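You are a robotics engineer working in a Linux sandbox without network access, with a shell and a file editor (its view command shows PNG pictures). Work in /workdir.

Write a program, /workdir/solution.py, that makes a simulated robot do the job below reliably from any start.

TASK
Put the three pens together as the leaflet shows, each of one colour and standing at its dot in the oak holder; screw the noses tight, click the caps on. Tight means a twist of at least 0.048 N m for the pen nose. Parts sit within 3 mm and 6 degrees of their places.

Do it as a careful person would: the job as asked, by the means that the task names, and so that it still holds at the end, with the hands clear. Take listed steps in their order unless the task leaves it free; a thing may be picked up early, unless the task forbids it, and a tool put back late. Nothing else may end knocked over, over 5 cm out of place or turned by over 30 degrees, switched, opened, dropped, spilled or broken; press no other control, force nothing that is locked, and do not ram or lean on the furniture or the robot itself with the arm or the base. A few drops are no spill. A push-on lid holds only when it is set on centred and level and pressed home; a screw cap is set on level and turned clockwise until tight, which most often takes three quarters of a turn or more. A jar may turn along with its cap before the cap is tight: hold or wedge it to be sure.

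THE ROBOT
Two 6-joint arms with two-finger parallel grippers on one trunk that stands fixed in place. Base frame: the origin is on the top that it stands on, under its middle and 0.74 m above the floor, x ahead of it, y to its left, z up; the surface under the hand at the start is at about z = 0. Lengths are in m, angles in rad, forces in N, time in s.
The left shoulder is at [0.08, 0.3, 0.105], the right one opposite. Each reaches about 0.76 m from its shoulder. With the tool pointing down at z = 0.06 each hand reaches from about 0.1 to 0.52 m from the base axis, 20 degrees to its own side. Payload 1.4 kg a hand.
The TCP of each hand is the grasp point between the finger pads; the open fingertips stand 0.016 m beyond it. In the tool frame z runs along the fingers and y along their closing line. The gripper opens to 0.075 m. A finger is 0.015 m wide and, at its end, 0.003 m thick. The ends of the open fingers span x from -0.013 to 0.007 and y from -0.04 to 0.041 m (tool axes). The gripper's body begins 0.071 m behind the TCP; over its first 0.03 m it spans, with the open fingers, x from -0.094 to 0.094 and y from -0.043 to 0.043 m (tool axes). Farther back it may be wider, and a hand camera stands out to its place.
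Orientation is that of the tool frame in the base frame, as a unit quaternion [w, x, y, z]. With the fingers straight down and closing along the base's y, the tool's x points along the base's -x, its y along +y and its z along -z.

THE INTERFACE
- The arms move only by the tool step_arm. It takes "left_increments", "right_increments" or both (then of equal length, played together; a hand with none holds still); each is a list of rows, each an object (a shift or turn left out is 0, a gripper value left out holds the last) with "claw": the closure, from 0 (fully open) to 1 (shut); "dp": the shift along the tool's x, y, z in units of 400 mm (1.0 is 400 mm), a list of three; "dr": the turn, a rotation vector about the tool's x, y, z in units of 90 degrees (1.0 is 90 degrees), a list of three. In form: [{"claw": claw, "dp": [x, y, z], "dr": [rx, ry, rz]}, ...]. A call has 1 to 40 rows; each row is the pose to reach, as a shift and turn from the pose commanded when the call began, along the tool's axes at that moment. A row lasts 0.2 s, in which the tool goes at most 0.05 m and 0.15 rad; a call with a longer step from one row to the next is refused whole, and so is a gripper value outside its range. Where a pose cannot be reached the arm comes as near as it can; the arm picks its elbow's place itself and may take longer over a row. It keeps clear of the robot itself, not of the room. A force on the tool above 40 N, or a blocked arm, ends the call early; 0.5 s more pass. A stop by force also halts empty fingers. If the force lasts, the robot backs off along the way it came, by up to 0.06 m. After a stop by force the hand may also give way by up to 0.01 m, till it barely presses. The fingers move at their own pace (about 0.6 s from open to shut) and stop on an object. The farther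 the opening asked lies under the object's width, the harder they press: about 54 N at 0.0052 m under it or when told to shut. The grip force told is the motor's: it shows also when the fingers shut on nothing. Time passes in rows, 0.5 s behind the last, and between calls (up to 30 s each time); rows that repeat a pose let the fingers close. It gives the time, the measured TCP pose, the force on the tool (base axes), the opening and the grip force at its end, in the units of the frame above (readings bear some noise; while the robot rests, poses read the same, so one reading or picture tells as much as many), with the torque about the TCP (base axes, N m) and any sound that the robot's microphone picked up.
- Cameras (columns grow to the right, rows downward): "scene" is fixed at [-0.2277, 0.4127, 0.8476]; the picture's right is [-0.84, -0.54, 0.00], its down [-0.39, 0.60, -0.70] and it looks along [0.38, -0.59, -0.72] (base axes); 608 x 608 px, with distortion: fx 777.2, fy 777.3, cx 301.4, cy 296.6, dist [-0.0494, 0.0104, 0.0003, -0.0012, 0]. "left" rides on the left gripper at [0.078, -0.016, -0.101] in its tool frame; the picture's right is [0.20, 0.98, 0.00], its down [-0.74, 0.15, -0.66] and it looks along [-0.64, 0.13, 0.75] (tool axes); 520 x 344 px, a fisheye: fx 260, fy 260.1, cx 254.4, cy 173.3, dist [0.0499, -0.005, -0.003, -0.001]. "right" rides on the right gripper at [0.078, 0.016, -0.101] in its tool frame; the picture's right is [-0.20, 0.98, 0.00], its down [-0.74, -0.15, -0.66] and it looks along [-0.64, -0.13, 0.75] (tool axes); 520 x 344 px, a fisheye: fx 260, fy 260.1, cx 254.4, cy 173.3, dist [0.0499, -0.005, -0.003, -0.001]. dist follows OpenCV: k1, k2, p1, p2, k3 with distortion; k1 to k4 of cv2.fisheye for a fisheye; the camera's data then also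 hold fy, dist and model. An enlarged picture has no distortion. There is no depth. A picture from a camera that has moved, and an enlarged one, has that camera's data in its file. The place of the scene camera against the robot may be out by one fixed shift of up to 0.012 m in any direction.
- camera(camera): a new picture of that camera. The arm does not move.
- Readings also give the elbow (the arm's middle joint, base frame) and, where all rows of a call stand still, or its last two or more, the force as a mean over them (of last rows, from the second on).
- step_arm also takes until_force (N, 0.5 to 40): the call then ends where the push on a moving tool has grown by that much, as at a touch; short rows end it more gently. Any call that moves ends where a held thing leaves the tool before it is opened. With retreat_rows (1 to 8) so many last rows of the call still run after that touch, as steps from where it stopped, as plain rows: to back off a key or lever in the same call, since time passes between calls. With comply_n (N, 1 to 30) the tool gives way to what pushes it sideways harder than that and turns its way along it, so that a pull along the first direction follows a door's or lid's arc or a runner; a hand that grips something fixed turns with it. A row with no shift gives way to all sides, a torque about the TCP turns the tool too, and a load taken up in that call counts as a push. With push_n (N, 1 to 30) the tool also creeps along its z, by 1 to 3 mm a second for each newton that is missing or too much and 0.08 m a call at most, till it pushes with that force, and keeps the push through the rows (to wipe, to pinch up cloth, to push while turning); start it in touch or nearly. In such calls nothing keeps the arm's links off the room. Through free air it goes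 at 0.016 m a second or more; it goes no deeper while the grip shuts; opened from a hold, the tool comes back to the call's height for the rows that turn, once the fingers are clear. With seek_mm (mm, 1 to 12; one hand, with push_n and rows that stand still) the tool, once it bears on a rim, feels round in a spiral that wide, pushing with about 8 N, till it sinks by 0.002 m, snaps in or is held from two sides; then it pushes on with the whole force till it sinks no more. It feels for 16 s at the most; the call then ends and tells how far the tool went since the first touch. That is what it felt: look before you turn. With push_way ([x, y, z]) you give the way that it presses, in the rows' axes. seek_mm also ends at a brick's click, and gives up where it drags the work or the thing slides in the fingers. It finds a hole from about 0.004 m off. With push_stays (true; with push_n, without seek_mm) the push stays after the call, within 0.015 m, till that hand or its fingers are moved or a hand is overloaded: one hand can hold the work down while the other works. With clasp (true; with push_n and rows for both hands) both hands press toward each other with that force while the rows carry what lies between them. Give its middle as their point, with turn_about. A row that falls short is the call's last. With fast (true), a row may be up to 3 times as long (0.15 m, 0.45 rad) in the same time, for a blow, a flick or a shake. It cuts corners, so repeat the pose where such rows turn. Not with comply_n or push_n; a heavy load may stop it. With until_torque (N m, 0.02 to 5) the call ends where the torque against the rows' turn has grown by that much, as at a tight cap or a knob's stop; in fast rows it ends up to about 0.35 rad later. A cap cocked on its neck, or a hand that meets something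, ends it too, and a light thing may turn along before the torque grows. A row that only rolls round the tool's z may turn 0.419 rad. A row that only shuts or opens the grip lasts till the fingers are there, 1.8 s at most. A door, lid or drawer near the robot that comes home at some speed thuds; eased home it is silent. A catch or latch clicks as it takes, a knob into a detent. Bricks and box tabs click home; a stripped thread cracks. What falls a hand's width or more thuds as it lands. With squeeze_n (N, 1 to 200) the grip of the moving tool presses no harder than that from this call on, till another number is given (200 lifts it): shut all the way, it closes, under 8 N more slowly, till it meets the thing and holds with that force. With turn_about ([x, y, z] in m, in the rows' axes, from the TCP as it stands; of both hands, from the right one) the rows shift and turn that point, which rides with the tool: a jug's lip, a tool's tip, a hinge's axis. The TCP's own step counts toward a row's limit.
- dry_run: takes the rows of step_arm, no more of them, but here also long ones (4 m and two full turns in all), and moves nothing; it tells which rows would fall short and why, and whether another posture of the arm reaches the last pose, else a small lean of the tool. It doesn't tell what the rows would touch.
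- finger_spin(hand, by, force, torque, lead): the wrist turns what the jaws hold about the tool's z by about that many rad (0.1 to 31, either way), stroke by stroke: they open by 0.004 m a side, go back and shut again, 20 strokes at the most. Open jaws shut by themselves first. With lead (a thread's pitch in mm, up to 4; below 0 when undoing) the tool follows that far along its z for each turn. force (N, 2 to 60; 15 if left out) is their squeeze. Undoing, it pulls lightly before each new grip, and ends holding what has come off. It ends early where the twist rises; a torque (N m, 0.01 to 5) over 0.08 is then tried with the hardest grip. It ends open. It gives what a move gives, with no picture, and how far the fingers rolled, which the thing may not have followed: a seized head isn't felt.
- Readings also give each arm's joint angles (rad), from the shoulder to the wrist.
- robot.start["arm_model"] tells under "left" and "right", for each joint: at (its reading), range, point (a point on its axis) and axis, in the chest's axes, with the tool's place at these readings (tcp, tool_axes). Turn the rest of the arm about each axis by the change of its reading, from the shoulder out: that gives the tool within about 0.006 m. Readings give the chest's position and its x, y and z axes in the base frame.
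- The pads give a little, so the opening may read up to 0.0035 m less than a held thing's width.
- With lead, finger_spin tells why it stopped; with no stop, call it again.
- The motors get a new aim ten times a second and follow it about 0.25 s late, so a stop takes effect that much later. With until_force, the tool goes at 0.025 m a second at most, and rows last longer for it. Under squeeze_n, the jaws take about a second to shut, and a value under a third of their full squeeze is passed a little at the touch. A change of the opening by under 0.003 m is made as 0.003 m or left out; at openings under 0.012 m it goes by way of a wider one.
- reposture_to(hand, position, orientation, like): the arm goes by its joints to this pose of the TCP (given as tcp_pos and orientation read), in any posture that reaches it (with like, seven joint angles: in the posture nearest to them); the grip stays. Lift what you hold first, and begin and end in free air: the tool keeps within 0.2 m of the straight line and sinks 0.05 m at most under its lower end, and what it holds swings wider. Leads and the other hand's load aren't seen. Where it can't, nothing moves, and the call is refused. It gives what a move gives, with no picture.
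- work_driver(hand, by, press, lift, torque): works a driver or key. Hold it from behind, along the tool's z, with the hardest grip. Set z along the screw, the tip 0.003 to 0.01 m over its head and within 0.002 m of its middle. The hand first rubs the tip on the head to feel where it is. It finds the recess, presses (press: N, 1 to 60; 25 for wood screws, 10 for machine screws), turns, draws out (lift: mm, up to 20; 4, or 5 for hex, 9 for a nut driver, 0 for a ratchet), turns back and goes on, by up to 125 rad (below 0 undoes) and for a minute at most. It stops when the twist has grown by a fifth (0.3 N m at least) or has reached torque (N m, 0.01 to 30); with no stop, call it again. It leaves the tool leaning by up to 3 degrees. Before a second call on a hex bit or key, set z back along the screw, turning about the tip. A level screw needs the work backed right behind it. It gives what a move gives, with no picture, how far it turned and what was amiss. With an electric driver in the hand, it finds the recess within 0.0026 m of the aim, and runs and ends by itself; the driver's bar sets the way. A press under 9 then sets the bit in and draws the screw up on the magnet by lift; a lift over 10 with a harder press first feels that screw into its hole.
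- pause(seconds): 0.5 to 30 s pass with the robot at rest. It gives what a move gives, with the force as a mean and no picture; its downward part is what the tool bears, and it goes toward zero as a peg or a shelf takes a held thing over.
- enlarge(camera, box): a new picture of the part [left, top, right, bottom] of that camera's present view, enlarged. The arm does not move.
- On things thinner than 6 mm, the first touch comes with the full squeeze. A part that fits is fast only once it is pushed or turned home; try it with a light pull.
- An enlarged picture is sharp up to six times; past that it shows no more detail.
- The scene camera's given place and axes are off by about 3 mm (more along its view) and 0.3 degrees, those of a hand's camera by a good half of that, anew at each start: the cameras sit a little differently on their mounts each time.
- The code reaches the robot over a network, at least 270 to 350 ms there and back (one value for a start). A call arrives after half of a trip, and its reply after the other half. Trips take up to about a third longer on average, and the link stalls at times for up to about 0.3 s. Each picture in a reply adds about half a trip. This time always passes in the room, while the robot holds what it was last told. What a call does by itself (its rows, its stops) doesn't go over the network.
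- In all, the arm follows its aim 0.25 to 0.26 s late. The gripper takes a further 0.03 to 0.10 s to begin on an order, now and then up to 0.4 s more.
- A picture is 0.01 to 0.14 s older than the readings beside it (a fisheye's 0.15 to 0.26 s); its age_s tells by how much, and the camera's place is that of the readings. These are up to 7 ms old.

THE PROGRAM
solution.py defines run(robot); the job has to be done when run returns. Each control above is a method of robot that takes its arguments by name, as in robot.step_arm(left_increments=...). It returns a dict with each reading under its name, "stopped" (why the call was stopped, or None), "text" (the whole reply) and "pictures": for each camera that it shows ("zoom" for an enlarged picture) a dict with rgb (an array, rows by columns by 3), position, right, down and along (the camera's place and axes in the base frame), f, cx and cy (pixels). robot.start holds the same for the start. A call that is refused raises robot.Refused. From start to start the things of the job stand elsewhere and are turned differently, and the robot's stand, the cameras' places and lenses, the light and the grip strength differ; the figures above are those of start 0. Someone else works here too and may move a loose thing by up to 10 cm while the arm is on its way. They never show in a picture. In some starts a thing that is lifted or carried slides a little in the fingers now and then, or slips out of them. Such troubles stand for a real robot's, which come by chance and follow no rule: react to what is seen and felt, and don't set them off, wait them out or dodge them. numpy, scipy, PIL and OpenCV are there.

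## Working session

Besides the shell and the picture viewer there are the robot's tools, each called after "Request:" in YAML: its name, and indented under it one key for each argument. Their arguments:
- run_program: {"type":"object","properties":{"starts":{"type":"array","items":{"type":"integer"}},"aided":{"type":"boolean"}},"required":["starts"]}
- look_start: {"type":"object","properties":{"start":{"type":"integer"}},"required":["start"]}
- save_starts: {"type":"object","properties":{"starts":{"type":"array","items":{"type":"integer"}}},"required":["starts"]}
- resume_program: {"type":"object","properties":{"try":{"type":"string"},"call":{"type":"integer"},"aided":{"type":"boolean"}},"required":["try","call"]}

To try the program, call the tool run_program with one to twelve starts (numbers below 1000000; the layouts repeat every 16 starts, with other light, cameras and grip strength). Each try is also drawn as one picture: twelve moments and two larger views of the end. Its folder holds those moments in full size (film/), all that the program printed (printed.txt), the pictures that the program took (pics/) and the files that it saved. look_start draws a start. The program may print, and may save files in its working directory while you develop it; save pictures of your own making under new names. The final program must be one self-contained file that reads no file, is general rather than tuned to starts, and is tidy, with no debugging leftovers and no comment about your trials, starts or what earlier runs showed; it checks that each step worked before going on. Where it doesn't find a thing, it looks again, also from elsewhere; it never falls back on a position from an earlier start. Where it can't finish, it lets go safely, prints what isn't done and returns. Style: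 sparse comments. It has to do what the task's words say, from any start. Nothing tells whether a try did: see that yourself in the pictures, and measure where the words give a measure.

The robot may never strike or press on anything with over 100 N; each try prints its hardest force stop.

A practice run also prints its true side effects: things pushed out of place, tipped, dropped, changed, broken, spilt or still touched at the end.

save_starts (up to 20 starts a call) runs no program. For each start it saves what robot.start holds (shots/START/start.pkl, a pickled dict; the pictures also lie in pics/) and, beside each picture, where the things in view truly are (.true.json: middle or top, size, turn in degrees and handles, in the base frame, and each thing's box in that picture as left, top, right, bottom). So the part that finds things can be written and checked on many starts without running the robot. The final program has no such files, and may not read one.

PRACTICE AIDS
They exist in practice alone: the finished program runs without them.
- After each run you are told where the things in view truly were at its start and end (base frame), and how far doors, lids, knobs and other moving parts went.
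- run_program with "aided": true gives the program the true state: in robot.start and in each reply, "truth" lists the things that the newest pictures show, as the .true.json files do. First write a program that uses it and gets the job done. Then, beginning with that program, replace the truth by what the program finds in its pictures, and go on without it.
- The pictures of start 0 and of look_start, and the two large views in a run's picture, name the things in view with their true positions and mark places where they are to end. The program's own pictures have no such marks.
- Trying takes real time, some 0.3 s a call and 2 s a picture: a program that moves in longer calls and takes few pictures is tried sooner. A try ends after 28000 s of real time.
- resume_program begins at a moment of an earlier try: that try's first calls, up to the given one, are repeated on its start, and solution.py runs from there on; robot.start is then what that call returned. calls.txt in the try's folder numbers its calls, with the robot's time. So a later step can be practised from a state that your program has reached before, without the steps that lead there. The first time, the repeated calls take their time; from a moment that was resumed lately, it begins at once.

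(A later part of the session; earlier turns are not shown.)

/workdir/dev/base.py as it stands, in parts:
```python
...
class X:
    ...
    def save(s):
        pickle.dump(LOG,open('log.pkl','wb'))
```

View /workdir/runs/056_start60/film.png

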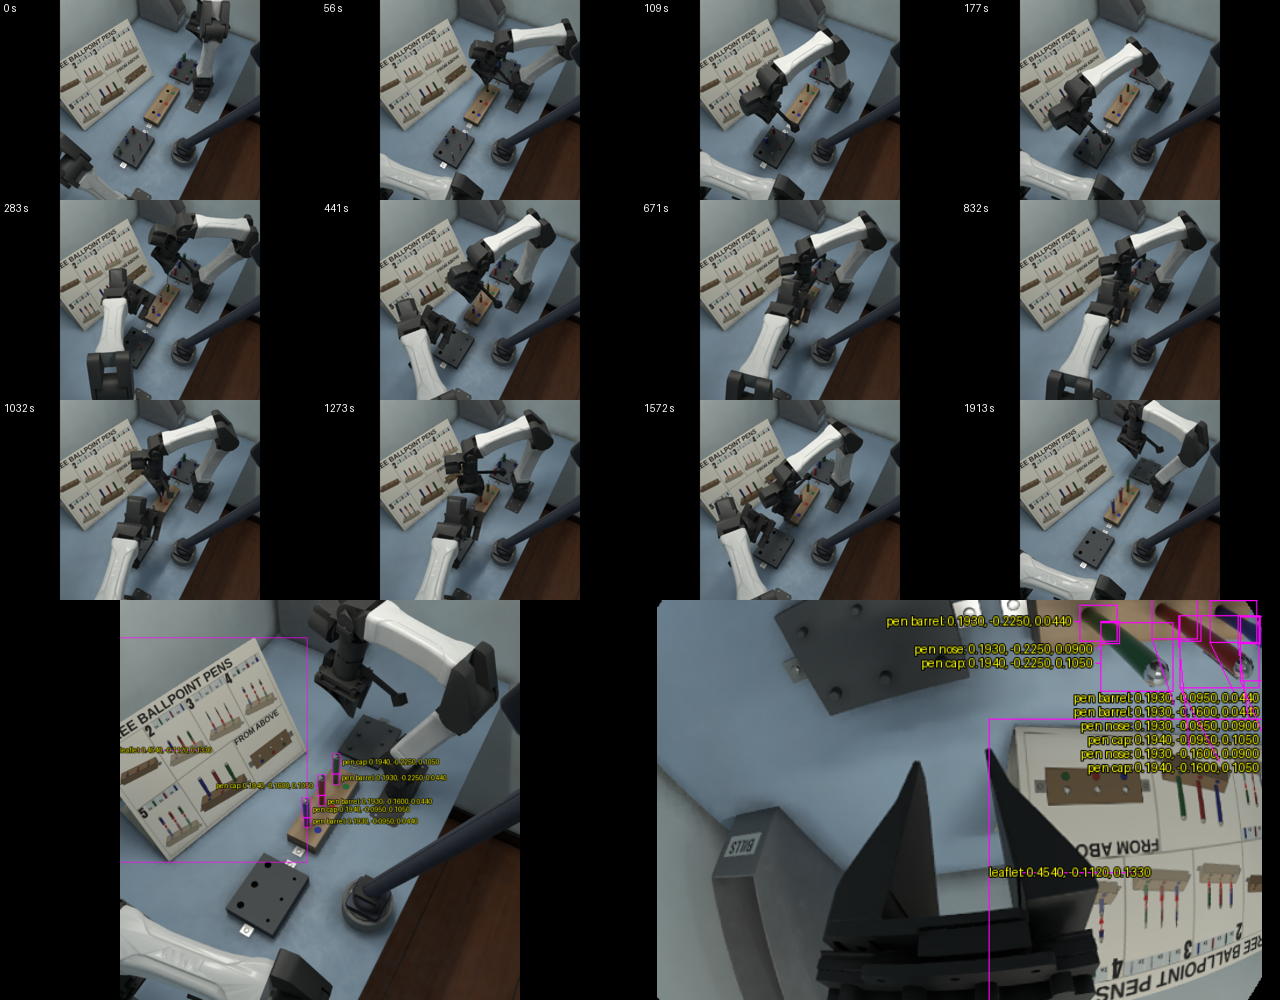

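```bash
cd /workdir; ls runs/056_start60 runs/056_start60/film; head -5 runs/056_start60/calls.txt; grep -n -i -E 'stop|force' runs/056_start60/calls.txt | cut -c1-300 | head; cat runs/056_start*/printed.txt
```

```text
runs/056_start60:
calls.txt
film
film.png
pics
printed.txt
solution.py

runs/056_start60/film:
00_0s.png
01_56s.png
02_109s.png
03_177s.png
04_283s.png
05_441s.png
06_671s.png
07_832s.png
08_1032s.png
09_1273s.png
10_1572s.png
11_1913s.png
1 4.0 s step_arm
2 4.3 s dry_run
3 10.1 s step_arm
4 10.4 s camera
5 11.2 s dry_run
All three pens are assembled.
All three pens are assembled.
All three pens are assembled.
All three pens are assembled.
All three pens are assembled.
All three pens are assembled.
All three pens are assembled.
All three pens are assembled.
All three pens are assembled.
All three pens are assembled.
All three pens are assembled.
```

```bash
cd /workdir && cat > dev/ends.py <<'EOF'
import sys,glob,numpy as np
from PIL import Image,ImageDraw
tiles=[]
for d in sorted(glob.glob('/workdir/runs/'+sys.argv[1]+'*')):
    fs=sorted(glob.glob(d+'/film/*.png'))
    if not fs: continue
    im=Image.open(fs[-1]).convert('RGB'); w,h=im.size
    t=im.crop((int(w*.28),int(h*.25),int(w*.75),int(h*.72))).resize((400,400),Image.LANCZOS)
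    a=np.asarray(t).astype(float); a=np.clip(255*(a/np.percentile(a,99))**0.75,0,255)
    t=Image.fromarray(a.astype('uint8')); ImageDraw.Draw(t).text((4,4),d.split('_')[-1],fill=(255,255,0)); tiles.append(t)
M=Image.new('RGB',(1600,400*((len(tiles)+3)//4)))
for i,t in enumerate(tiles): M.paste(t,(400*(i%4),400*(i//4)))
M.save('/workdir/pics/ends.png')
EOF
python3 dev/ends.py 056
```

```text
(no output)
```

View /workdir/pics/ends.png

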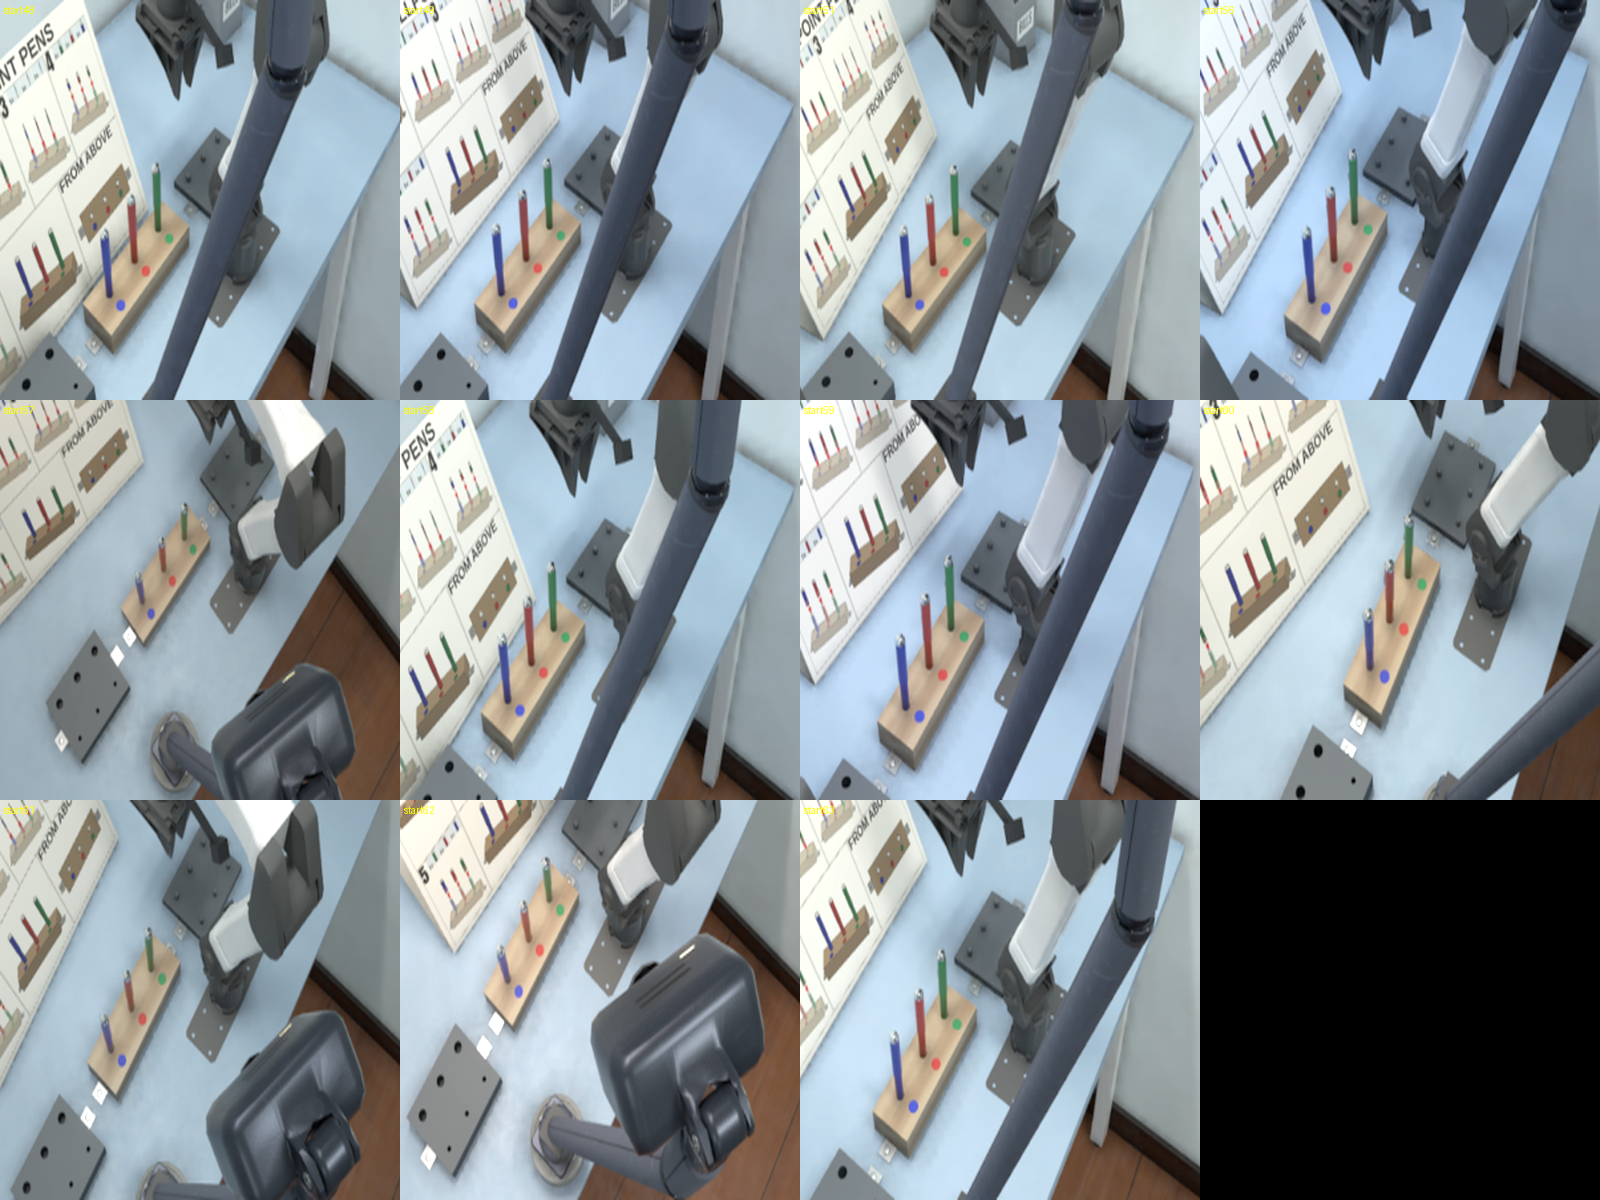

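Request:
run_program:
  starts: [1002,2004,3013,40006,50007,61007,123456,250001,377779,512348,777774,900008]

```text
start 1002: the program ran to its end; ended at 2536 s after 1470 calls; force stops 0; side effects: none; picture: runs/057_start1002/film.png
truly, at the start (base frame, m): pen barrel middle [0.217, 0.075, 0.043], turned -90.0 degrees; pen refill middle [0.153, 0.025, 0.057], turned -90.0 degrees; pen barrel middle [0.217, 0.025, 0.043], turned -90.0 degrees; pen refill middle [0.153, 0.075, 0.057], turned -90.0 degrees; pen barrel middle [0.217, 0.125, 0.043], turned -90.0 degrees; pen refill middle [0.153, 0.125, 0.057], turned -90.0 degrees; pen nose middle [0.153, -0.445, 0.03], turned -90.0 degrees; pen cap middle [0.218, -0.395, 0.042], turned -90.0 degrees; pen nose middle [0.153, -0.345, 0.03], turned -90.0 degrees; pen cap middle [0.218, -0.345, 0.042], turned -90.0 degrees; pen nose middle [0.153, -0.395, 0.03], turned -90.0 degrees; pen cap middle [0.218, -0.445, 0.042], turned -90.0 degrees; magazine file middle [0.475, -0.68, 0.155], turned -92.0 degrees; leaflet middle [0.351, -0.049, 0.133], turned -86.0 degrees
truly, at the end (base frame, m): pen barrel middle [0.193, -0.095, 0.044], turned 131.0 degrees; pen barrel middle [0.193, -0.159, 0.044], turned 162.0 degrees; pen barrel middle [0.193, -0.225, 0.044], turned 8.0 degrees; pen nose middle [0.193, -0.095, 0.09], turned -95.0 degrees; pen cap middle [0.194, -0.095, 0.105], turned -89.0 degrees; pen nose middle [0.193, -0.159, 0.09], turned -100.0 degrees; pen cap middle [0.194, -0.159, 0.105], turned -88.0 degrees; pen nose middle [0.193, -0.225, 0.09], turned -83.0 degrees; pen cap middle [0.194, -0.225, 0.105], turned -90.0 degrees; leaflet middle [0.351, -0.049, 0.133],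 turned -86.0 degrees
All three pens are assembled.

start 2004: the program ran to its end; ended at 2012 s after 1146 calls; force stops 0; side effects: none; picture: runs/057_start2004/film.png
truly, at the start (base frame, m): pen barrel middle [0.217, 0.075, 0.043], turned -90.0 degrees; pen refill middle [0.153, 0.025, 0.057], turned -90.0 degrees; pen barrel middle [0.217, 0.025, 0.043], turned -90.0 degrees; pen refill middle [0.153, 0.075, 0.057], turned -90.0 degrees; pen barrel middle [0.217, 0.125, 0.043], turned -90.0 degrees; pen refill middle [0.153, 0.125, 0.057], turned -90.0 degrees; pen nose middle [0.153, -0.445, 0.03], turned -90.0 degrees; pen cap middle [0.218, -0.395, 0.042], turned -90.0 degrees; pen nose middle [0.153, -0.345, 0.03], turned -90.0 degrees; pen cap middle [0.218, -0.345, 0.042], turned -90.0 degrees; pen nose middle [0.153, -0.395, 0.03], turned -90.0 degrees; pen cap middle [0.218, -0.445, 0.042], turned -90.0 degrees; magazine file middle [0.475, -0.68, 0.155], turned -92.0 degrees; leaflet middle [0.428, -0.13, 0.133], turned -107.0 degrees
truly, at the end (base frame, m): pen barrel middle [0.193, -0.094, 0.044], turned -106.0 degrees; pen barrel middle [0.193, -0.16, 0.044], turned 158.0 degrees; pen barrel middle [0.193, -0.225, 0.044], turned 24.0 degrees; pen nose middle [0.193, -0.094, 0.09], turned -2.0 degrees; pen cap middle [0.194, -0.094, 0.105], turned -90.0 degrees; pen nose middle [0.193, -0.16, 0.09], turned -111.0 degrees; pen cap middle [0.194, -0.16, 0.105], turned -89.0 degrees; pen nose middle [0.193, -0.225, 0.09], turned -104.0 degrees; pen cap middle [0.194, -0.225, 0.105], turned -90.0 degrees; leaflet middle [0.428, -0.13, 0.133], turned -107.0 degrees
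All three pens are assembled.

start 3013: the program ran to its end; ended at 1897 s after 1037 calls; force stops 0; side effects: none; picture: runs/057_start3013/film.png
truly, at the start (base frame, m): pen barrel middle [0.217, 0.075, 0.043], turned -90.0 degrees; pen refill middle [0.153, 0.025, 0.057], turned -90.0 degrees; pen barrel middle [0.217, 0.025, 0.043], turned -90.0 degrees; pen refill middle [0.153, 0.075, 0.057], turned -90.0 degrees; pen barrel middle [0.217, 0.125, 0.043], turned -90.0 degrees; pen refill middle [0.153, 0.125, 0.057], turned -90.0 degrees; pen nose middle [0.153, -0.445, 0.03], turned -90.0 degrees; pen cap middle [0.218, -0.395, 0.042], turned -90.0 degrees; pen nose middle [0.153, -0.345, 0.03], turned -90.0 degrees; pen cap middle [0.218, -0.345, 0.042], turned -90.0 degrees; pen nose middle [0.153, -0.395, 0.03], turned -90.0 degrees; pen cap middle [0.218, -0.445, 0.042], turned -90.0 degrees; magazine file middle [0.475, -0.68, 0.155], turned -92.0 degrees; leaflet middle [0.427, -0.257, 0.133], turned -97.0 degrees
truly, at the end (base frame, m): pen barrel middle [0.193, -0.095, 0.044], turned 158.0 degrees; pen barrel middle [0.193, -0.16, 0.044], turned 79.0 degrees; pen barrel middle [0.193, -0.225, 0.044], turned -22.0 degrees; pen nose middle [0.193, -0.095, 0.09], turned -92.0 degrees; pen cap middle [0.194, -0.095, 0.105], turned -90.0 degrees; pen nose middle [0.193, -0.16, 0.09], turned -178.0 degrees; pen cap middle [0.194, -0.16, 0.105], turned -89.0 degrees; pen nose middle [0.193, -0.225, 0.09], turned -151.0 degrees; pen cap middle [0.194, -0.225, 0.105], turned -90.0 degrees; leaflet middle [0.427, -0.257, 0.133], turned -97.0 degrees
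All three pens are assembled.

start 40006: the program ran to its end; ended at 2104 s after 1197 calls; force stops 0; side effects: none; picture: runs/057_start40006/film.png
truly, at the start (base frame, m): pen barrel middle [0.217, 0.075, 0.043], turned -90.0 degrees; pen refill middle [0.153, 0.025, 0.057], turned -90.0 degrees; pen barrel middle [0.217, 0.025, 0.043], turned -90.0 degrees; pen refill middle [0.153, 0.075, 0.057], turned -90.0 degrees; pen barrel middle [0.217, 0.125, 0.043], turned -90.0 degrees; pen refill middle [0.153, 0.125, 0.057], turned -90.0 degrees; pen nose middle [0.153, -0.445, 0.03], turned -90.0 degrees; pen cap middle [0.218, -0.395, 0.042], turned -90.0 degrees; pen nose middle [0.153, -0.345, 0.03], turned -90.0 degrees; pen cap middle [0.218, -0.345, 0.042], turned -90.0 degrees; pen nose middle [0.153, -0.395, 0.03], turned -90.0 degrees; pen cap middle [0.218, -0.445, 0.042], turned -90.0 degrees; leaflet middle [0.433, -0.062, 0.133], turned -93.0 degrees; magazine file middle [0.475, -0.68, 0.155], turned -92.0 degrees
truly, at the end (base frame, m): pen barrel middle [0.194, -0.095, 0.044], turned -107.0 degrees; pen barrel middle [0.193, -0.16, 0.044], turned -109.0 degrees; pen barrel middle [0.193, -0.225, 0.044], turned -112.0 degrees; pen nose middle [0.194, -0.095, 0.09], turned 44.0 degrees; pen cap middle [0.194, -0.095, 0.105], turned -91.0 degrees; pen nose middle [0.193, -0.16, 0.09], turned -14.0 degrees; pen cap middle [0.194, -0.16, 0.105], turned -90.0 degrees; pen nose middle [0.193, -0.225, 0.09], turned 119.0 degrees; pen cap middle [0.194, -0.225, 0.105], turned -90.0 degrees; leaflet middle [0.433, -0.062, 0.133], turned -93.0 degrees; magazine file middle [0.475, -0.68, 0.155], turned -92.0 degrees
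All three pens are assembled.

start 50007: the program ran to its end; ended at 1840 s after 1060 calls; force stops 0; side effects: none; picture: runs/057_start50007/film.png
truly, at the start (base frame, m): pen barrel middle [0.217, 0.075, 0.043], turned -90.0 degrees; pen refill middle [0.153, 0.025, 0.057], turned -90.0 degrees; pen barrel middle [0.217, 0.025, 0.043], turned -90.0 degrees; pen refill middle [0.153, 0.075, 0.057], turned -90.0 degrees; pen barrel middle [0.217, 0.125, 0.043], turned -90.0 degrees; pen refill middle [0.153, 0.125, 0.057], turned -90.0 degrees; pen nose middle [0.153, -0.445, 0.03], turned -90.0 degrees; pen cap middle [0.218, -0.395, 0.042], turned -90.0 degrees; pen nose middle [0.153, -0.345, 0.03], turned -90.0 degrees; pen cap middle [0.218, -0.345, 0.042], turned -90.0 degrees; pen nose middle [0.153, -0.395, 0.03], turned -90.0 degrees; pen cap middle [0.218, -0.445, 0.042], turned -90.0 degrees; magazine file middle [0.475, -0.68, 0.155], turned -92.0 degrees; leaflet middle [0.443, -0.219, 0.133], turned -101.0 degrees
truly, at the end (base frame, m): pen barrel middle [0.193, -0.095, 0.044], turned 144.0 degrees; pen barrel middle [0.193, -0.16, 0.044], turned 49.0 degrees; pen barrel middle [0.193, -0.225, 0.044], turned -114.0 degrees; pen nose middle [0.193, -0.095, 0.09], turned -92.0 degrees; pen cap middle [0.194, -0.095, 0.105], turned -90.0 degrees; pen nose middle [0.193, -0.16, 0.09], turned 139.0 degrees; pen cap middle [0.194, -0.16, 0.105], turned -89.0 degrees; pen nose middle [0.193, -0.225, 0.09], turned 117.0 degrees; pen cap middle [0.194, -0.225, 0.105], turned -89.0 degrees; leaflet middle [0.443, -0.219, 0.133], turned -101.0 degrees; magazine file middle [0.475, -0.68, 0.155], turned -92.0 degrees
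All three pens are assembled.

start 61007: the program ran to its end; ended at 2099 s after 1161 calls; force stops 0; side effects: none; picture: runs/057_start61007/film.png
truly, at the start (base frame, m): pen barrel middle [0.217, 0.075, 0.043], turned -90.0 degrees; pen refill middle [0.153, 0.025, 0.057], turned -90.0 degrees; pen barrel middle [0.217, 0.025, 0.043], turned -90.0 degrees; pen refill middle [0.153, 0.075, 0.057], turned -90.0 degrees; pen barrel middle [0.217, 0.125, 0.043], turned -90.0 degrees; pen refill middle [0.153, 0.125, 0.057], turned -90.0 degrees; pen nose middle [0.153, -0.445, 0.03], turned -90.0 degrees; pen cap middle [0.218, -0.395, 0.042], turned -90.0 degrees; pen nose middle [0.153, -0.345, 0.03], turned -90.0 degrees; pen cap middle [0.218, -0.345, 0.042], turned -90.0 degrees; pen nose middle [0.153, -0.395, 0.03], turned -90.0 degrees; pen cap middle [0.218, -0.445, 0.042], turned -90.0 degrees; magazine file middle [0.475, -0.68, 0.155], turned -92.0 degrees; leaflet middle [0.476, -0.234, 0.133], turned -87.0 degrees
truly, at the end (base frame, m): pen barrel middle [0.193, -0.095, 0.044], turned -22.0 degrees; pen barrel middle [0.193, -0.16, 0.044], turned 128.0 degrees; pen barrel middle [0.193, -0.225, 0.044], turned -74.0 degrees; pen nose middle [0.193, -0.095, 0.09], turned 88.0 degrees; pen cap middle [0.194, -0.095, 0.105], turned -90.0 degrees; pen nose middle [0.193, -0.16, 0.09], turned -141.0 degrees; pen cap middle [0.194, -0.16, 0.105], turned -89.0 degrees; pen nose middle [0.193, -0.225, 0.09], turned 157.0 degrees; pen cap middle [0.194, -0.225, 0.105], turned -89.0 degrees; leaflet middle [0.476, -0.234, 0.133], turned -87.0 degrees; magazine file middle [0.475, -0.68, 0.155], turned -92.0 degrees
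All three pens are assembled.

start 123456: the program ran to its end; ended at 2043 s after 1154 calls; force stops 0; side effects: none; picture: runs/057_start123456/film.png
truly, at the start (base frame, m): pen barrel middle [0.217, 0.075, 0.043], turned -90.0 degrees; pen refill middle [0.153, 0.025, 0.057], turned -90.0 degrees; pen barrel middle [0.217, 0.025, 0.043], turned -90.0 degrees; pen refill middle [0.153, 0.075, 0.057], turned -90.0 degrees; pen barrel middle [0.217, 0.125, 0.043], turned -90.0 degrees; pen refill middle [0.153, 0.125, 0.057], turned -90.0 degrees; pen nose middle [0.153, -0.445, 0.03], turned -90.0 degrees; pen cap middle [0.218, -0.395, 0.042], turned -90.0 degrees; pen nose middle [0.153, -0.345, 0.03], turned -90.0 degrees; pen cap middle [0.218, -0.345, 0.042], turned -90.0 degrees; pen nose middle [0.153, -0.395, 0.03], turned -90.0 degrees; pen cap middle [0.218, -0.445, 0.042], turned -90.0 degrees; leaflet middle [0.341, -0.048, 0.133], turned -89.0 degrees; magazine file middle [0.475, -0.68, 0.155], turned -92.0 degrees
truly, at the end (base frame, m): pen barrel middle [0.193, -0.095, 0.044], turned 166.0 degrees; pen barrel middle [0.194, -0.16, 0.044], turned -164.0 degrees; pen barrel middle [0.193, -0.225, 0.044], turned 8.0 degrees; pen nose middle [0.193, -0.095, 0.09], turned -72.0 degrees; pen cap middle [0.194, -0.095, 0.105], turned -90.0 degrees; pen nose middle [0.194, -0.16, 0.09], turned -78.0 degrees; pen cap middle [0.194, -0.159, 0.105], turned -85.0 degrees; pen nose middle [0.193, -0.225, 0.09], turned -108.0 degrees; pen cap middle [0.194, -0.225, 0.105], turned -89.0 degrees; leaflet middle [0.341, -0.048, 0.133], turned -89.0 degrees; magazine file middle [0.475, -0.68, 0.155], turned -92.0 degrees
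All three pens are assembled.

start 250001: the program ran to its end; ended at 2013 s after 1114 calls; force stops 0; side effects: none; picture: runs/057_start250001/film.png
truly, at the start (base frame, m): pen barrel middle [0.217, 0.075, 0.043], turned -90.0 degrees; pen refill middle [0.153, 0.025, 0.057], turned -90.0 degrees; pen barrel middle [0.217, 0.025, 0.043], turned -90.0 degrees; pen refill middle [0.153, 0.075, 0.057], turned -90.0 degrees; pen barrel middle [0.217, 0.125, 0.043], turned -90.0 degrees; pen refill middle [0.153, 0.125, 0.057], turned -90.0 degrees; pen nose middle [0.153, -0.445, 0.03], turned -90.0 degrees; pen cap middle [0.218, -0.395, 0.042], turned -90.0 degrees; pen nose middle [0.153, -0.345, 0.03], turned -90.0 degrees; pen cap middle [0.218, -0.345, 0.042], turned -90.0 degrees; pen nose middle [0.153, -0.395, 0.03], turned -90.0 degrees; pen cap middle [0.218, -0.445, 0.042], turned -90.0 degrees; magazine file middle [0.475, -0.68, 0.155], turned -92.0 degrees; leaflet middle [0.419, -0.21, 0.133], turned -88.0 degrees
truly, at the end (base frame, m): pen barrel middle [0.193, -0.095, 0.044], turned 40.0 degrees; pen barrel middle [0.193, -0.16, 0.044], turned -15.0 degrees; pen barrel middle [0.193, -0.225, 0.044], turned -62.0 degrees; pen nose middle [0.193, -0.095, 0.09], turned 141.0 degrees; pen cap middle [0.194, -0.095, 0.105], turned -90.0 degrees; pen nose middle [0.193, -0.16, 0.09], turned 76.0 degrees; pen cap middle [0.194, -0.16, 0.105], turned -90.0 degrees; pen nose middle [0.193, -0.225, 0.09], turned 164.0 degrees; pen cap middle [0.194, -0.225, 0.105], turned -90.0 degrees; leaflet middle [0.419, -0.21, 0.133], turned -88.0 degrees; magazine file middle [0.475, -0.68, 0.155], turned -92.0 degrees
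All three pens are assembled.

start 377779: the program ran to its end; ended at 2328 s after 1266 calls; force stops 0; side effects: none; picture: runs/057_start377779/film.png
truly, at the start (base frame, m): pen barrel middle [0.217, 0.075, 0.043], turned -90.0 degrees; pen refill middle [0.153, 0.025, 0.057], turned -90.0 degrees; pen barrel middle [0.217, 0.025, 0.043], turned -90.0 degrees; pen refill middle [0.153, 0.075, 0.057], turned -90.0 degrees; pen barrel middle [0.217, 0.125, 0.043], turned -90.0 degrees; pen refill middle [0.153, 0.125, 0.057], turned -90.0 degrees; pen nose middle [0.153, -0.445, 0.03], turned -90.0 degrees; pen cap middle [0.218, -0.395, 0.042], turned -90.0 degrees; pen nose middle [0.153, -0.345, 0.03], turned -90.0 degrees; pen cap middle [0.218, -0.345, 0.042], turned -90.0 degrees; pen nose middle [0.153, -0.395, 0.03], turned -90.0 degrees; pen cap middle [0.218, -0.445, 0.042], turned -90.0 degrees; magazine file middle [0.475, -0.68, 0.155], turned -92.0 degrees; leaflet middle [0.426, -0.152, 0.133], turned -77.0 degrees
truly, at the end (base frame, m): pen barrel middle [0.193, -0.095, 0.044], turned -10.0 degrees; pen barrel middle [0.193, -0.16, 0.044], turned -150.0 degrees; pen barrel middle [0.193, -0.225, 0.044], turned -112.0 degrees; pen nose middle [0.193, -0.095, 0.09], turned 121.0 degrees; pen cap middle [0.194, -0.095, 0.105], turned -90.0 degrees; pen nose middle [0.193, -0.16, 0.09], turned -40.0 degrees; pen cap middle [0.194, -0.16, 0.105], turned -89.0 degrees; pen nose middle [0.193, -0.225, 0.09], turned 117.0 degrees; pen cap middle [0.194, -0.225, 0.105], turned -90.0 degrees; leaflet middle [0.426, -0.152, 0.133], turned -77.0 degrees; magazine file middle [0.475, -0.68, 0.155], turned -92.0 degrees
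All three pens are assembled.

start 512348: the program ran to its end; ended at 1874 s after 1059 calls; force stops 1, the hardest at 40 N; side effects: none; picture: runs/057_start512348/film.png
truly, at the start (base frame, m): pen barrel middle [0.217, 0.075, 0.043], turned -90.0 degrees; pen refill middle [0.153, 0.025, 0.057], turned -90.0 degrees; pen barrel middle [0.217, 0.025, 0.043], turned -90.0 degrees; pen refill middle [0.153, 0.075, 0.057], turned -90.0 degrees; pen barrel middle [0.217, 0.125, 0.043], turned -90.0 degrees; pen refill middle [0.153, 0.125, 0.057], turned -90.0 degrees; pen nose middle [0.153, -0.445, 0.03], turned -90.0 degrees; pen cap middle [0.218, -0.395, 0.042], turned -90.0 degrees; pen nose middle [0.153, -0.345, 0.03], turned -90.0 degrees; pen cap middle [0.218, -0.345, 0.042], turned -90.0 degrees; pen nose middle [0.153, -0.395, 0.03], turned -90.0 degrees; pen cap middle [0.218, -0.445, 0.042], turned -90.0 degrees; magazine file middle [0.475, -0.68, 0.155], turned -92.0 degrees; leaflet middle [0.454, -0.112, 0.133], turned -104.0 degrees
truly, at the end (base frame, m): pen barrel middle [0.193, -0.095, 0.044], turned -22.0 degrees; pen barrel middle [0.193, -0.16, 0.044], turned 65.0 degrees; pen barrel middle [0.193, -0.225, 0.044], turned -68.0 degrees; pen nose middle [0.193, -0.095, 0.09], turned 85.0 degrees; pen cap middle [0.194, -0.095, 0.105], turned -90.0 degrees; pen nose middle [0.193, -0.16, 0.09], turned 154.0 degrees; pen cap middle [0.194, -0.16, 0.105], turned -89.0 degrees; pen nose middle [0.193, -0.225, 0.09], turned 166.0 degrees; pen cap middle [0.194, -0.225, 0.105], turned -90.0 degrees; leaflet middle [0.454, -0.112, 0.133], turned -104.0 degrees
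All three pens are assembled.

start 777774: the program ran to its end; ended at 1862 s after 1027 calls; force stops 0; side effects: none; picture: runs/057_start777774/film.png
truly, at the start (base frame, m): pen barrel middle [0.217, 0.075, 0.043], turned -90.0 degrees; pen refill middle [0.153, 0.025, 0.057], turned -90.0 degrees; pen barrel middle [0.217, 0.025, 0.043], turned -90.0 degrees; pen refill middle [0.153, 0.075, 0.057], turned -90.0 degrees; pen barrel middle [0.217, 0.125, 0.043], turned -90.0 degrees; pen refill middle [0.153, 0.125, 0.057], turned -90.0 degrees; pen nose middle [0.153, -0.445, 0.03], turned -90.0 degrees; pen cap middle [0.218, -0.395, 0.042], turned -90.0 degrees; pen nose middle [0.153, -0.345, 0.03], turned -90.0 degrees; pen cap middle [0.218, -0.345, 0.042], turned -90.0 degrees; pen nose middle [0.153, -0.395, 0.03], turned -90.0 degrees; pen cap middle [0.218, -0.445, 0.042], turned -90.0 degrees; leaflet middle [0.381, -0.283, 0.133], turned -96.0 degrees; magazine file middle [0.475, -0.68, 0.155], turned -92.0 degrees
truly, at the end (base frame, m): pen barrel middle [0.193, -0.095, 0.044], turned 162.0 degrees; pen barrel middle [0.193, -0.16, 0.044], turned 174.0 degrees; pen barrel middle [0.193, -0.225, 0.044], turned 29.0 degrees; pen nose middle [0.193, -0.094, 0.09], turned -64.0 degrees; pen cap middle [0.194, -0.094, 0.105], turned -89.0 degrees; pen nose middle [0.193, -0.16, 0.09], turned -93.0 degrees; pen cap middle [0.194, -0.16, 0.105], turned -89.0 degrees; pen nose middle [0.193, -0.225, 0.09], turned -108.0 degrees; pen cap middle [0.194, -0.225, 0.105], turned -89.0 degrees; leaflet middle [0.381, -0.283, 0.133], turned -96.0 degrees; magazine file middle [0.475, -0.68, 0.155], turned -92.0 degrees
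All three pens are assembled.

start 900008: the program ran to its end; ended at 1940 s after 1094 calls; force stops 0; side effects: none; picture: runs/057_start900008/film.png
truly, at the start (base frame, m): pen barrel middle [0.217, 0.075, 0.043], turned -90.0 degrees; pen refill middle [0.153, 0.025, 0.057], turned -90.0 degrees; pen barrel middle [0.217, 0.025, 0.043], turned -90.0 degrees; pen refill middle [0.153, 0.075, 0.057], turned -90.0 degrees; pen barrel middle [0.217, 0.125, 0.043], turned -90.0 degrees; pen refill middle [0.153, 0.125, 0.057], turned -90.0 degrees; pen nose middle [0.153, -0.445, 0.03], turned -90.0 degrees; pen cap middle [0.218, -0.395, 0.042], turned -90.0 degrees; pen nose middle [0.153, -0.345, 0.03], turned -90.0 degrees; pen cap middle [0.218, -0.345, 0.042], turned -90.0 degrees; pen nose middle [0.153, -0.395, 0.03], turned -90.0 degrees; pen cap middle [0.218, -0.445, 0.042], turned -90.0 degrees; magazine file middle [0.475, -0.68, 0.155], turned -92.0 degrees; leaflet middle [0.439, -0.223, 0.133], turned -85.0 degrees
truly, at the end (base frame, m): pen barrel middle [0.193, -0.095, 0.044], turned 68.0 degrees; pen barrel middle [0.193, -0.16, 0.044], turned -164.0 degrees; pen barrel middle [0.193, -0.225, 0.044], turned -22.0 degrees; pen nose middle [0.193, -0.095, 0.09], turned 179.0 degrees; pen cap middle [0.194, -0.095, 0.105], turned -90.0 degrees; pen nose middle [0.193, -0.16, 0.09], turned -80.0 degrees; pen cap middle [0.194, -0.16, 0.105], turned -88.0 degrees; pen nose middle [0.193, -0.225, 0.09], turned -140.0 degrees; pen cap middle [0.194, -0.225, 0.105], turned -89.0 degrees; leaflet middle [0.439, -0.223, 0.133], turned -85.0 degrees; magazine file middle [0.475, -0.68, 0.155], turned -92.0 degrees
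All three pens are assembled.
```

```bash
cd /workdir; cat dev/harness.py; cat dev/main.py; grep -l -i 'STOP' runs/0[45]*/dbg.txt | head -30; grep -n -i -B3 -A3 'STOP' runs/051_start28/dbg.txt | cut -c1-400 | head -40
```

```text
# ---------------- development harness ----------------
import pickle as _pk, time as _time, os as _os, sys as _sys, traceback as _tb
np.set_printoptions(precision=4, suppress=True, linewidth=200)
_LOG=[];_VIEWS=[];_S={'n':0,'clock':0,'pic':0,'truth':[]}
class _Rob:
    def __init__(s,r): s._r=r; s.start=r.start; s.Refused=r.Refused
    def __getattr__(s,name):
        f=getattr(s._r,name)
        def g(**k):
            _S['n']+=1
            r=f(**k)
            _S['clock']=r.get('clock',_S['clock'])
            if r.get('truth'): _S['truth']=r['truth']
            _LOG.append((_S['n'],name,k,{a:b for a,b in r.items() if a!='pictures'}))
            if name not in('camera','enlarge','dry_run'):
                ex=[l for l in r['text'].split('\n') if l.split(':')[0].split('_')[0] not in('left','right','clock','chest position','chest axes','truth') and 'allow a turn' not in l and 'stops so far' not in l]
                if ex or r['stopped']: dbg('  <%s>'%name,[e[:110] for e in ex] or r['stopped'])
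            return r
        return g
_F=None
def dbg(*a):
    global _F
    if _F is None:_F=open('dbg.txt','w')
    print('%d|%.0f|'%(_S['n'],_S['clock']),*[x.round(2) if isinstance(x,np.ndarray) else round(float(x),3) if isinstance(x,(float,np.floating)) else x for x in a],file=_F,flush=True)
_CL=('Pickup','Job','Arm','Kinematics','View','Part','Fixture','Outline','Bench')
def _dump(obj,f):
    class P(_pk.Pickler):
        def persistent_id(s,o):
            if isinstance(o,_Rob): return 'robot'
            if isinstance(o,type) and issubclass(o,Exception): return 'Trouble'
            return o.__name__ if isinstance(o,type) and o.__name__ in _CL else None
        def reducer_override(s,o):
            if type(o).__name__=='Pickup': return (Pickup,tuple(o))
            if type(o).__name__ in _CL and not isinstance(o,type):
                d=vars(o)
                if type(o).__name__=='View': d=dict(d,rgb=d['rgb'].astype(np.uint8) if o.__dict__.get('kept') else np.zeros(d['rgb'].shape[:2]+(0,),np.uint8))
                return (object.__new__,(type(o),),d)
            return NotImplemented
    P(f).dump(obj)
def _load(f,robot=None):
    class U(_pk.Unpickler):
        def persistent_load(s,n): return robot if n=='robot' else globals()[n]
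    return U(f).load()
def ck(job,name):
    with open('ck_%s.pkl'%name,'wb') as f:_dump((job,_S['n']),f)
    dbg('CHECKPOINT',name,'call',_S['n'])
def restore(path,robot):
    job,_S['n']=_load(open(path,'rb'),robot)
    refresh(job.bench);job.retries=0;job.setbacks=(Trouble,robot.Refused)
    return job
def refresh(b):
    for f in b.fixtures.values(): f.half,f.top,f.pitch,f.rows=FIXTURES[f.name].values()
    for p in b.parts: vars(p).update(SHAPES[p.kind])
def keep(bench,arm,views):
    if KEEP and len(views)>1:
        for v in views:v.kept=True
        _os.makedirs('kept',exist_ok=True)
        with open('kept/%04d.pkl'%_S['n'],'wb') as f:_dump((bench,arm,views),f)
def truth(X,fresh=False):
    if not _S['truth']: return
    if fresh: _S["job"].left.picture(np.array([[0,0,1.]]))
    dbg('      T',' | '.join('%s %d %d z%d y%d t%d'%(t['name'][4:],t['centre'][0]*1e3+.5,np.floor(t['centre'][1]*1e3+.5),t['foot_top_z'][0]*1e3+.5,t['yaw'],t['tilt']) for t in _S['truth'] if np.hypot(t['centre'][0]-X[0],t['centre'][1]-X[1])<0.03 and t['name'].startswith('pen')))
def overlay(view,T,outline,name=None,k=None):
    if name and not OVERLAYS and name!='lost': return
    k=k or (2 if view.model else 1)
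    im=cv2.resize(np.clip(255*(view.rgb/255)**0.75,0,255).astype(np.uint8),None,fx=k,fy=k,interpolation=cv2.INTER_CUBIC)
    X,uv,n,_=find_edges(view,T,outline,2)
    P=lambda a:tuple(np.round(((a+.5)*k-.5)*16).astype(int).tolist())
    for a in view.pixels(apply(T,outline.X)):
        if abs(a).max()<2000: cv2.circle(im,P(a),14,(255,0,255),-1,cv2.LINE_AA,4)
    for a,m,nn in zip(view.pixels(apply(T,X)),uv,n):
        cv2.circle(im,P(a),16,(0,255,0) if abs((a-m)@nn)<1.5 else (255,255,0),-1,cv2.LINE_AA,4)
    if name: cv2.imwrite('ov_%04d_%s.jpg'%(_S['n'],name),im[...,::-1])
    return im
_real_run=run
def run(robot):
    rob=_Rob(robot);t=_time.time()
    try: devrun(rob)
    except Exception as e:
        dbg('EXC',_tb.format_exc(limit=-5));print('EXC',repr(e))
    finally:
        dbg('real time',_time.time()-t,'cpu',_time.process_time())
        _pk.dump(_LOG,open('log.pkl','wb'))
KEEP=OVERLAYS=True
def devrun(robot):
    if not CK: return _real_run(robot)
    job=restore(CK,robot);_S['job']=job
    job.finish()
runs/040_start0/dbg.txt
runs/043_start0/dbg.txt
runs/045_start1/dbg.txt
runs/045_start10/dbg.txt
runs/045_start9/dbg.txt
runs/048_start26/dbg.txt
runs/050_start29/dbg.txt
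runs/050_start30/dbg.txt
runs/051_start30/dbg.txt
```

```bash
cd /workdir && python3 dev/ends.py 057; head -30 runs/056_start60/calls.txt; head -30 runs/057_start512348/calls.txt
```

```text
1 4.0 s step_arm
2 4.3 s dry_run
3 10.1 s step_arm
4 10.4 s camera
5 11.2 s dry_run
6 17.4 s step_arm
7 17.6 s camera
8 18.2 s dry_run
9 21.8 s step_arm
10 22.1 s camera
11 22.8 s dry_run
12 24.8 s step_arm
13 25.1 s camera
14 26.1 s dry_run
15 26.8 s dry_run
16 29.8 s step_arm
17 30.1 s camera
18 32.7 s step_arm
19 33.0 s camera
20 35.0 s step_arm
21 37.2 s step_arm
22 37.5 s camera
23 39.7 s step_arm
24 41.3 s step_arm
25 41.5 s camera
26 43.4 s step_arm
27 43.7 s camera
28 46.7 s step_arm
29 47.0 s dry_run
30 47.9 s dry_run
1 4.0 s step_arm
2 4.3 s dry_run
3 10.2 s step_arm
4 10.5 s camera
5 11.4 s dry_run
6 17.6 s step_arm
7 18.0 s camera
8 18.6 s dry_run
9 22.3 s step_arm
10 22.6 s camera
11 23.2 s dry_run
12 25.2 s step_arm
13 25.5 s camera
14 27.1 s dry_run
15 28.2 s dry_run
16 31.7 s step_arm
17 32.0 s camera
18 34.7 s step_arm
19 35.1 s camera
20 37.4 s step_arm
21 39.0 s step_arm
22 41.2 s step_arm
23 41.5 s camera
24 43.4 s step_arm
25 43.8 s camera
26 46.0 s step_arm
27 48.1 s step_arm
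28 50.1 s step_arm
29 51.8 s step_arm
30 52.1 s camera
```

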